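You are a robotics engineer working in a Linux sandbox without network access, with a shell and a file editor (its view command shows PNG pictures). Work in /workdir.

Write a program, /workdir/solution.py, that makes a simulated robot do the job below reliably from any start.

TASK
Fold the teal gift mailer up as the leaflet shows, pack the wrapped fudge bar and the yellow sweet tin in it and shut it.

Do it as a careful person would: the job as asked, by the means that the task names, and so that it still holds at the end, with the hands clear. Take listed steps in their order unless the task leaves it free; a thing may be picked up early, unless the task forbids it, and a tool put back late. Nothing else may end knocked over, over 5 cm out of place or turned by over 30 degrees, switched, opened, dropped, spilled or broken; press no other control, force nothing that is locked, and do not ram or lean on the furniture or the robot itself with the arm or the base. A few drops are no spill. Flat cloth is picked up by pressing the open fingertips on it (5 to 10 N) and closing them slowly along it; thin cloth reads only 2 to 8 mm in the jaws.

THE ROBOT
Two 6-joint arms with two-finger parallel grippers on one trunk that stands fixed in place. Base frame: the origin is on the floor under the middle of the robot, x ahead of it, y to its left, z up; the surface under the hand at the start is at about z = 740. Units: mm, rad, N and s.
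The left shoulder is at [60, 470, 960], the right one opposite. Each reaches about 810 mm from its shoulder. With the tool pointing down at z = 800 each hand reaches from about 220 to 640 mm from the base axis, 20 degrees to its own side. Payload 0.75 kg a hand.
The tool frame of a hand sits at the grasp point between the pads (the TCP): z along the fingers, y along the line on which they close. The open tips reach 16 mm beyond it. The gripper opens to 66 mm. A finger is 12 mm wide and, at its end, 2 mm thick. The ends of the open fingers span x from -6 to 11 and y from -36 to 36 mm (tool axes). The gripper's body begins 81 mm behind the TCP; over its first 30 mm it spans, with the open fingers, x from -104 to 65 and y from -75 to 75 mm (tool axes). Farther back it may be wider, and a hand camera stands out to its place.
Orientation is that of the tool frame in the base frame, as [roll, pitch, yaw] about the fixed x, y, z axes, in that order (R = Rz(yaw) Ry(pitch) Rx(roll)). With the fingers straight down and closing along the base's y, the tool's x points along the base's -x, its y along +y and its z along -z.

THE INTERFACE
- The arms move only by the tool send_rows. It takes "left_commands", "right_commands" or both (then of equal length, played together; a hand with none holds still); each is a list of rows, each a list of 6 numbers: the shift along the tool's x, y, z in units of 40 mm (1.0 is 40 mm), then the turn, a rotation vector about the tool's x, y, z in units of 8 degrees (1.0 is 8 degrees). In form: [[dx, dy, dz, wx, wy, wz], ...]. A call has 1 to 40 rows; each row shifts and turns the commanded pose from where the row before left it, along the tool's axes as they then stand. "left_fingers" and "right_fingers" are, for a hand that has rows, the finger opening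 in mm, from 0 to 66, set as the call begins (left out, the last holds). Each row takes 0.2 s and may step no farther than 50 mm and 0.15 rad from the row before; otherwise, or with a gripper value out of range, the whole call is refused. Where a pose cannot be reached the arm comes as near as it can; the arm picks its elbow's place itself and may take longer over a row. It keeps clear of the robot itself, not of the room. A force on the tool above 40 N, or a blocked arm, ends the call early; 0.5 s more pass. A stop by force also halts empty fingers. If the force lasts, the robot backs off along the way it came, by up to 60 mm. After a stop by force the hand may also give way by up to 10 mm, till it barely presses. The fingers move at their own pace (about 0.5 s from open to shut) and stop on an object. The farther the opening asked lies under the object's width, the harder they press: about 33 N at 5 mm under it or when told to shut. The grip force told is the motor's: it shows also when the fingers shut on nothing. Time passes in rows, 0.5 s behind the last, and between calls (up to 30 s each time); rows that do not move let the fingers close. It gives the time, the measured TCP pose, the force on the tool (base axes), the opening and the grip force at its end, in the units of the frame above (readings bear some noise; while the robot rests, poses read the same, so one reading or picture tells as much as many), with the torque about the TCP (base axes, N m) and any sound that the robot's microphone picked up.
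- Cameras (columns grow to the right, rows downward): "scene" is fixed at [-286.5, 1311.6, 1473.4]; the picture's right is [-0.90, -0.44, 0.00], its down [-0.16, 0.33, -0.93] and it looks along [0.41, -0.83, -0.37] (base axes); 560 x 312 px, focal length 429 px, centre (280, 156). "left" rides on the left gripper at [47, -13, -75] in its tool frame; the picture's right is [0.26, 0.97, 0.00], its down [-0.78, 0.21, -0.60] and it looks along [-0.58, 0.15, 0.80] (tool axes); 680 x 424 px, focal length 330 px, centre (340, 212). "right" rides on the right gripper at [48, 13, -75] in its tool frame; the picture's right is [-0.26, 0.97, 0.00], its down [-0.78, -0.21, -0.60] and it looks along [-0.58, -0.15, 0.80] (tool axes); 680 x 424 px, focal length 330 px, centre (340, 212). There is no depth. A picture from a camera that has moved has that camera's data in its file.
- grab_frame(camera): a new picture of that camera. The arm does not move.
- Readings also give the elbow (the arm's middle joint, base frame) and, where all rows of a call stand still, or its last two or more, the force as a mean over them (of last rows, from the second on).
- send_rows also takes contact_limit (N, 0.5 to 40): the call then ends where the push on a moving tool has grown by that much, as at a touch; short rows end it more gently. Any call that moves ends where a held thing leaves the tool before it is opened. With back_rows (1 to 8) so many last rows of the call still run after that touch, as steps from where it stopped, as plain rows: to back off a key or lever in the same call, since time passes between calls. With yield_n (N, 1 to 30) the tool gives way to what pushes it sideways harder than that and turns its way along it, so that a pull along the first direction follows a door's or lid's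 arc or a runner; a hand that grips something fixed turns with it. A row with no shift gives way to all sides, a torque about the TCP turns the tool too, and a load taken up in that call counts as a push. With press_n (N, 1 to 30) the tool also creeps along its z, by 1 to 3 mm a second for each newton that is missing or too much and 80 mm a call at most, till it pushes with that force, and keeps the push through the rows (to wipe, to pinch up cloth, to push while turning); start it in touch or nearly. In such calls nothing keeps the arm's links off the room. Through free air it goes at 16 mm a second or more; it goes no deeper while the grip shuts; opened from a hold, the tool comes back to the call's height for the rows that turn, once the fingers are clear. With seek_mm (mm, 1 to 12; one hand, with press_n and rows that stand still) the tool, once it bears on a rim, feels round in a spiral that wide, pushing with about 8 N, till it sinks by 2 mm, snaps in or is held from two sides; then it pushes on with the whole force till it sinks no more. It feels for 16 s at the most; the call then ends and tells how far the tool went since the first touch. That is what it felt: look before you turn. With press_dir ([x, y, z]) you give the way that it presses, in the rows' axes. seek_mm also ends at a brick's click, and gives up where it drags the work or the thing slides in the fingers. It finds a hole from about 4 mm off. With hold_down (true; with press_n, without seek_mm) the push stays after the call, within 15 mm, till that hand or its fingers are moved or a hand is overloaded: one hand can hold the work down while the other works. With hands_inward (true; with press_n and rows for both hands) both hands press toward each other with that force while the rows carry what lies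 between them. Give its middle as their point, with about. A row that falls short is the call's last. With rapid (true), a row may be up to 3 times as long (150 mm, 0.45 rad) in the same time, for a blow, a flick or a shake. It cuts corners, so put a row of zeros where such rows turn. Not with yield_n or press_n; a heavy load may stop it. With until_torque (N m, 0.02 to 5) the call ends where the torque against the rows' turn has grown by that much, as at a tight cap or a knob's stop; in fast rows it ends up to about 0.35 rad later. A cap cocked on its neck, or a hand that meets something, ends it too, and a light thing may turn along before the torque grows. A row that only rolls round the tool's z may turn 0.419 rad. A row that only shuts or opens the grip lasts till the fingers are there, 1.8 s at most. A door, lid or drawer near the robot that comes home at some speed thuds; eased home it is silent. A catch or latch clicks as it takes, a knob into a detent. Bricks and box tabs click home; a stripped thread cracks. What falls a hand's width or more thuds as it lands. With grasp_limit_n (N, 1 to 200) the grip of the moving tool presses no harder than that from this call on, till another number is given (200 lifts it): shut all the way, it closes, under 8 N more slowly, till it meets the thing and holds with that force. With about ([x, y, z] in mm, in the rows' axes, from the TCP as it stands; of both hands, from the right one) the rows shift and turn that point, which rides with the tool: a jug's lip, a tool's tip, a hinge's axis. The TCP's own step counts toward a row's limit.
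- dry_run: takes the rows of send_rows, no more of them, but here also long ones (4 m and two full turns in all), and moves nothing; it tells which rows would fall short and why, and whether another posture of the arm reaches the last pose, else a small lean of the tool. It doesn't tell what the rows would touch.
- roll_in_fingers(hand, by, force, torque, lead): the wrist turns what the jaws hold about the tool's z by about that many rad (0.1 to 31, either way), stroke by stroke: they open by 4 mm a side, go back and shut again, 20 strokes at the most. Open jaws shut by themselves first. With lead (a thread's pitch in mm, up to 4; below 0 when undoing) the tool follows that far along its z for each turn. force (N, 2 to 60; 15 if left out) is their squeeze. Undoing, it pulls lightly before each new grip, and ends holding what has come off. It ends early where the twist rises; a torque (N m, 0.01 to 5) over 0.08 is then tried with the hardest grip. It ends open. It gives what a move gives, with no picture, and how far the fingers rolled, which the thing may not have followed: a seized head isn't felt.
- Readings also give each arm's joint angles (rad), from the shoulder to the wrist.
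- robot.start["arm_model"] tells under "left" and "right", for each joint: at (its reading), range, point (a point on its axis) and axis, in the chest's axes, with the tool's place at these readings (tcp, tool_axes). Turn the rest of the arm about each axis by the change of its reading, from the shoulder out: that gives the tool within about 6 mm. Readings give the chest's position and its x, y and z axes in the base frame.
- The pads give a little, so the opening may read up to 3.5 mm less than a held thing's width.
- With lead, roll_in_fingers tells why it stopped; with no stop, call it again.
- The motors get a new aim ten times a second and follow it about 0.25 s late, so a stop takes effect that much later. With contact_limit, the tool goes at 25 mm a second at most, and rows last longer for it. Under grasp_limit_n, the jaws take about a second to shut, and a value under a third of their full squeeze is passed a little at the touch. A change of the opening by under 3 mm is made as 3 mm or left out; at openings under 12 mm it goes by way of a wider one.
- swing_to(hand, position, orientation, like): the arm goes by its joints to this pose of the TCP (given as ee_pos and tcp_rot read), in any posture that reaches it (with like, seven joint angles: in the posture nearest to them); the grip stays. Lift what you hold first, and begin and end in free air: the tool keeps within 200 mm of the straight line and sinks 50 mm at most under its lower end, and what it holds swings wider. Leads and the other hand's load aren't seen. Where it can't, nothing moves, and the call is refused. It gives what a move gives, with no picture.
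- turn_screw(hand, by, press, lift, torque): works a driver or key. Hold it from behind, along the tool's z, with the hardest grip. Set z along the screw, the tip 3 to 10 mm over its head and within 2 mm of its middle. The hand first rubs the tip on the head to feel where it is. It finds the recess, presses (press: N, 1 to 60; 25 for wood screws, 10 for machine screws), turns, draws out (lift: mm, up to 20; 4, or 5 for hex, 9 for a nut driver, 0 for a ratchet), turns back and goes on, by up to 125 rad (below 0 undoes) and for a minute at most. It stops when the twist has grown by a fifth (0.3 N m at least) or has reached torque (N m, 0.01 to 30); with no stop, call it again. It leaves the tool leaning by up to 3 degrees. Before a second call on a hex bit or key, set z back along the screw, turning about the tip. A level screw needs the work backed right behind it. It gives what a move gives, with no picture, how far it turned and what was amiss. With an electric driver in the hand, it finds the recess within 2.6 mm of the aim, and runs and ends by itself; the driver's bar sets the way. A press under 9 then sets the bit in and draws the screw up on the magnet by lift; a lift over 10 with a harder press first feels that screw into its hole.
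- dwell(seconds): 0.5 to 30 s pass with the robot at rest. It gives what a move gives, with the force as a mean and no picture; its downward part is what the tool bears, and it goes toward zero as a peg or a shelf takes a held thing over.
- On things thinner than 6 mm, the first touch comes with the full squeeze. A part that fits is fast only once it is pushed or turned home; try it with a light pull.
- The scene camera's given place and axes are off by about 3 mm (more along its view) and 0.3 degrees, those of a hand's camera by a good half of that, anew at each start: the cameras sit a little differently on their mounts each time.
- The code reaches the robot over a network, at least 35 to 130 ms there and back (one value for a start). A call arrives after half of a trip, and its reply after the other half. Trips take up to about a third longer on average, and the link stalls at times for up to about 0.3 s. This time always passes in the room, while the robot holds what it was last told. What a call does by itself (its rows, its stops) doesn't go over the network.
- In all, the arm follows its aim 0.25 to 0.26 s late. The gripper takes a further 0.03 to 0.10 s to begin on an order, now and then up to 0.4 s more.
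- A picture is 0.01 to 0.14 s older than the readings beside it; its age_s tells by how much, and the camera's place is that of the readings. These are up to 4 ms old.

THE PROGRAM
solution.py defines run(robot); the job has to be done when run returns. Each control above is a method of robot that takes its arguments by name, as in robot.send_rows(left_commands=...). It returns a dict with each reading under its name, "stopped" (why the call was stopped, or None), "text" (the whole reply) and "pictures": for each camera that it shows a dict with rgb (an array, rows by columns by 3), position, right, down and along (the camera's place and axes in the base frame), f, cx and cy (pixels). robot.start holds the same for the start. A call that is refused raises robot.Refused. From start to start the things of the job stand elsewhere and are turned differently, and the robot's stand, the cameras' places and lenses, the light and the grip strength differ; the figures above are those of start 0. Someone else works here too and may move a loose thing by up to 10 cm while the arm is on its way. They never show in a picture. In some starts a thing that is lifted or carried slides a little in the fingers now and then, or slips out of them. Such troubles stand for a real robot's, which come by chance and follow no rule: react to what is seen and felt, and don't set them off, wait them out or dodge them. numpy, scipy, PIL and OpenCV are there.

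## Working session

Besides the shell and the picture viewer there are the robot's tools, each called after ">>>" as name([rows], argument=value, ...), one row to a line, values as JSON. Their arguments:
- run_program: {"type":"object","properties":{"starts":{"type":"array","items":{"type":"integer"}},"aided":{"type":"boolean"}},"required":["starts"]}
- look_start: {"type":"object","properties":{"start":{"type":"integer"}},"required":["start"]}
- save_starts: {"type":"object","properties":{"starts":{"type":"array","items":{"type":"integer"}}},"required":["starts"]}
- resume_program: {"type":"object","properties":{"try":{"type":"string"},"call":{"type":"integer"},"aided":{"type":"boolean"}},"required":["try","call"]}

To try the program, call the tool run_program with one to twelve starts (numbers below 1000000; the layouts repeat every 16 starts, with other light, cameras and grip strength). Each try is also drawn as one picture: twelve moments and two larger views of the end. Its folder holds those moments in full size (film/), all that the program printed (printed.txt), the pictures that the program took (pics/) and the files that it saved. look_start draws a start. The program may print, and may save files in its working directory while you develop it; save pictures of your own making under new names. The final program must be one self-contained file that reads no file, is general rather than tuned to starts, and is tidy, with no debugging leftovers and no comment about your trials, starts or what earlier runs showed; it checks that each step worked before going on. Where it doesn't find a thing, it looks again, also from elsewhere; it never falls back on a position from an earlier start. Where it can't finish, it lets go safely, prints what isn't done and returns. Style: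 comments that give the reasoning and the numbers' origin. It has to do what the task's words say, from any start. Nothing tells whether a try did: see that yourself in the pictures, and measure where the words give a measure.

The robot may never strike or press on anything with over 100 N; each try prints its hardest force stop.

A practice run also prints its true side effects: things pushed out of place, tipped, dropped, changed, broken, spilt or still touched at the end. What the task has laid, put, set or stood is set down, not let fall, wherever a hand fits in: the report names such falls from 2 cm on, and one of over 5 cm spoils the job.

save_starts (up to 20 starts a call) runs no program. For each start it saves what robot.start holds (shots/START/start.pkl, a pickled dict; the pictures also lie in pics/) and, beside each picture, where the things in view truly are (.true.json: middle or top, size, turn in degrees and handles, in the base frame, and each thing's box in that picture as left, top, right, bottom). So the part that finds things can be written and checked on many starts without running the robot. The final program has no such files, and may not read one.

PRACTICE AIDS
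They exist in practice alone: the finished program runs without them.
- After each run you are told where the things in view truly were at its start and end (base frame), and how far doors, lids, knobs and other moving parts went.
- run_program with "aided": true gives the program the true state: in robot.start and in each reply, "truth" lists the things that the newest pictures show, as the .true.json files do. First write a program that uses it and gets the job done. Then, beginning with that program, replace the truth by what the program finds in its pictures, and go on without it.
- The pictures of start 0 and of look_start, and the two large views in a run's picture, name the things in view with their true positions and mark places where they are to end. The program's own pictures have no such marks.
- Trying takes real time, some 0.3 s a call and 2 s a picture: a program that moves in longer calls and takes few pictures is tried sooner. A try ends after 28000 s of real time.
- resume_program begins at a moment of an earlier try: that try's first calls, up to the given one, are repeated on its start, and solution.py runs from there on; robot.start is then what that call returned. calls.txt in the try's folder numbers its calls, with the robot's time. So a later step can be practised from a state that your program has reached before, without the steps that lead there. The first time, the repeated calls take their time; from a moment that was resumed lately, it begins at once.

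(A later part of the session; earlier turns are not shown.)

View /workdir/runs/099_start156/film.png

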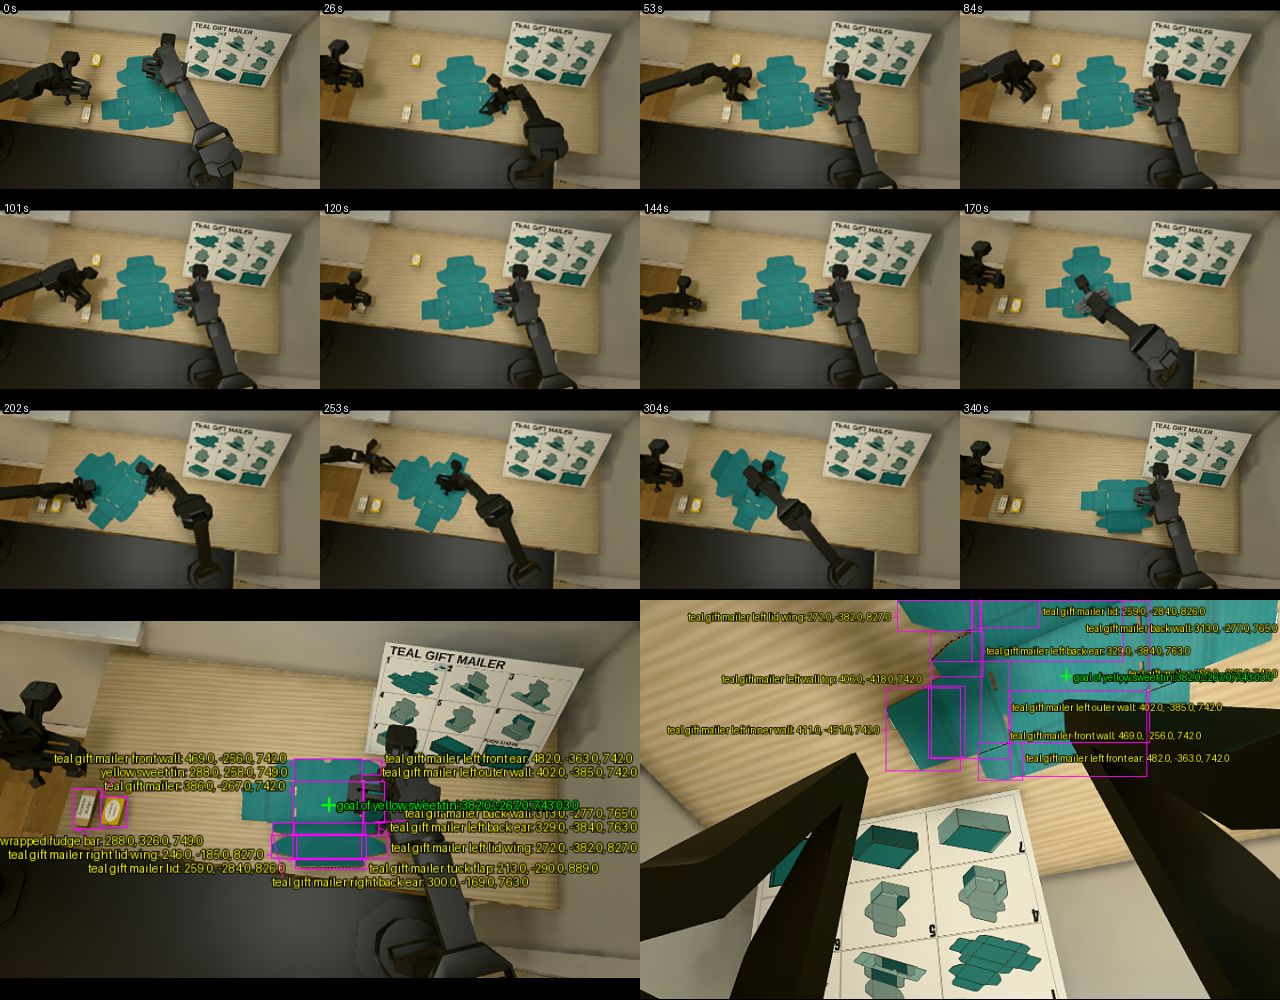

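View /tmp/m.png

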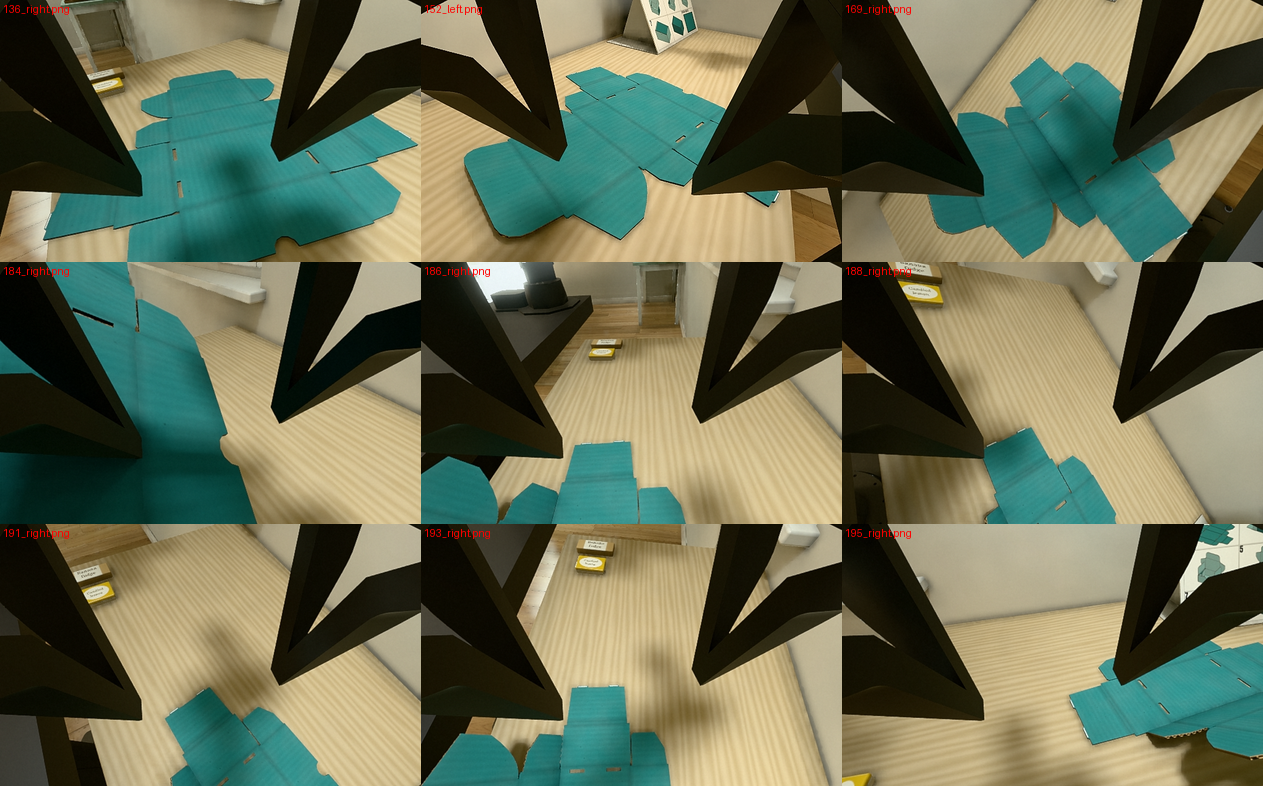

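View /workdir/runs/099_start154/film.png

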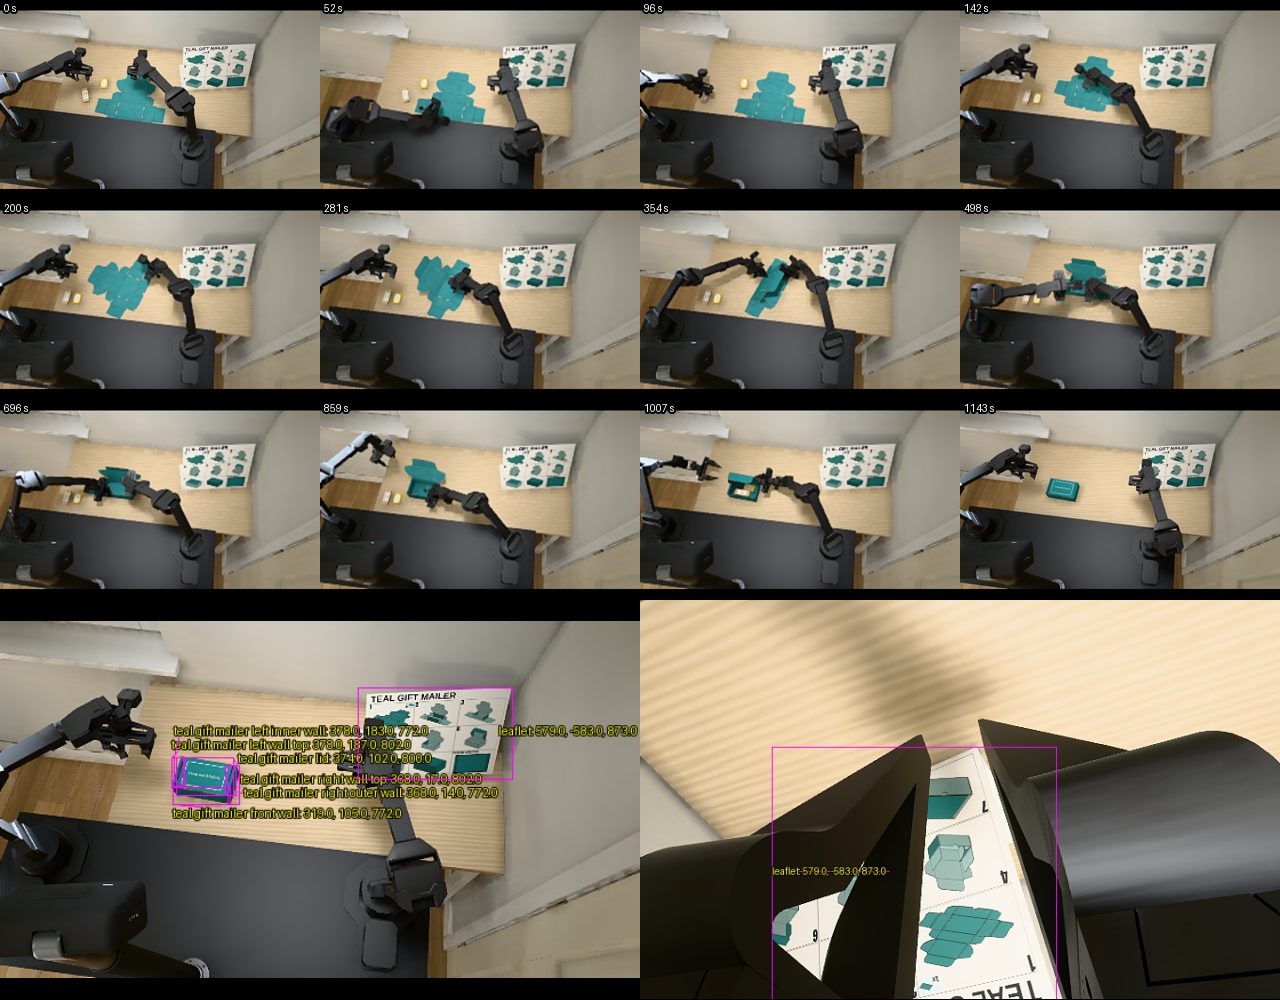

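```bash
cd /workdir && cmp solution.py runs/099_start157/solution.py && echo same as tested; grep -c "development harness" solution.py; wc -l solution.py; grep -h "" runs/099_start*/printed.txt | sort | uniq -c
```

```text
same as tested
0
2199 solution.py
      1 Stopped, as the mailer could not be made out. Not done: front and back wall; ears; side walls; packing; shutting the lid.
     11 The mailer is folded, packed and shut.
```

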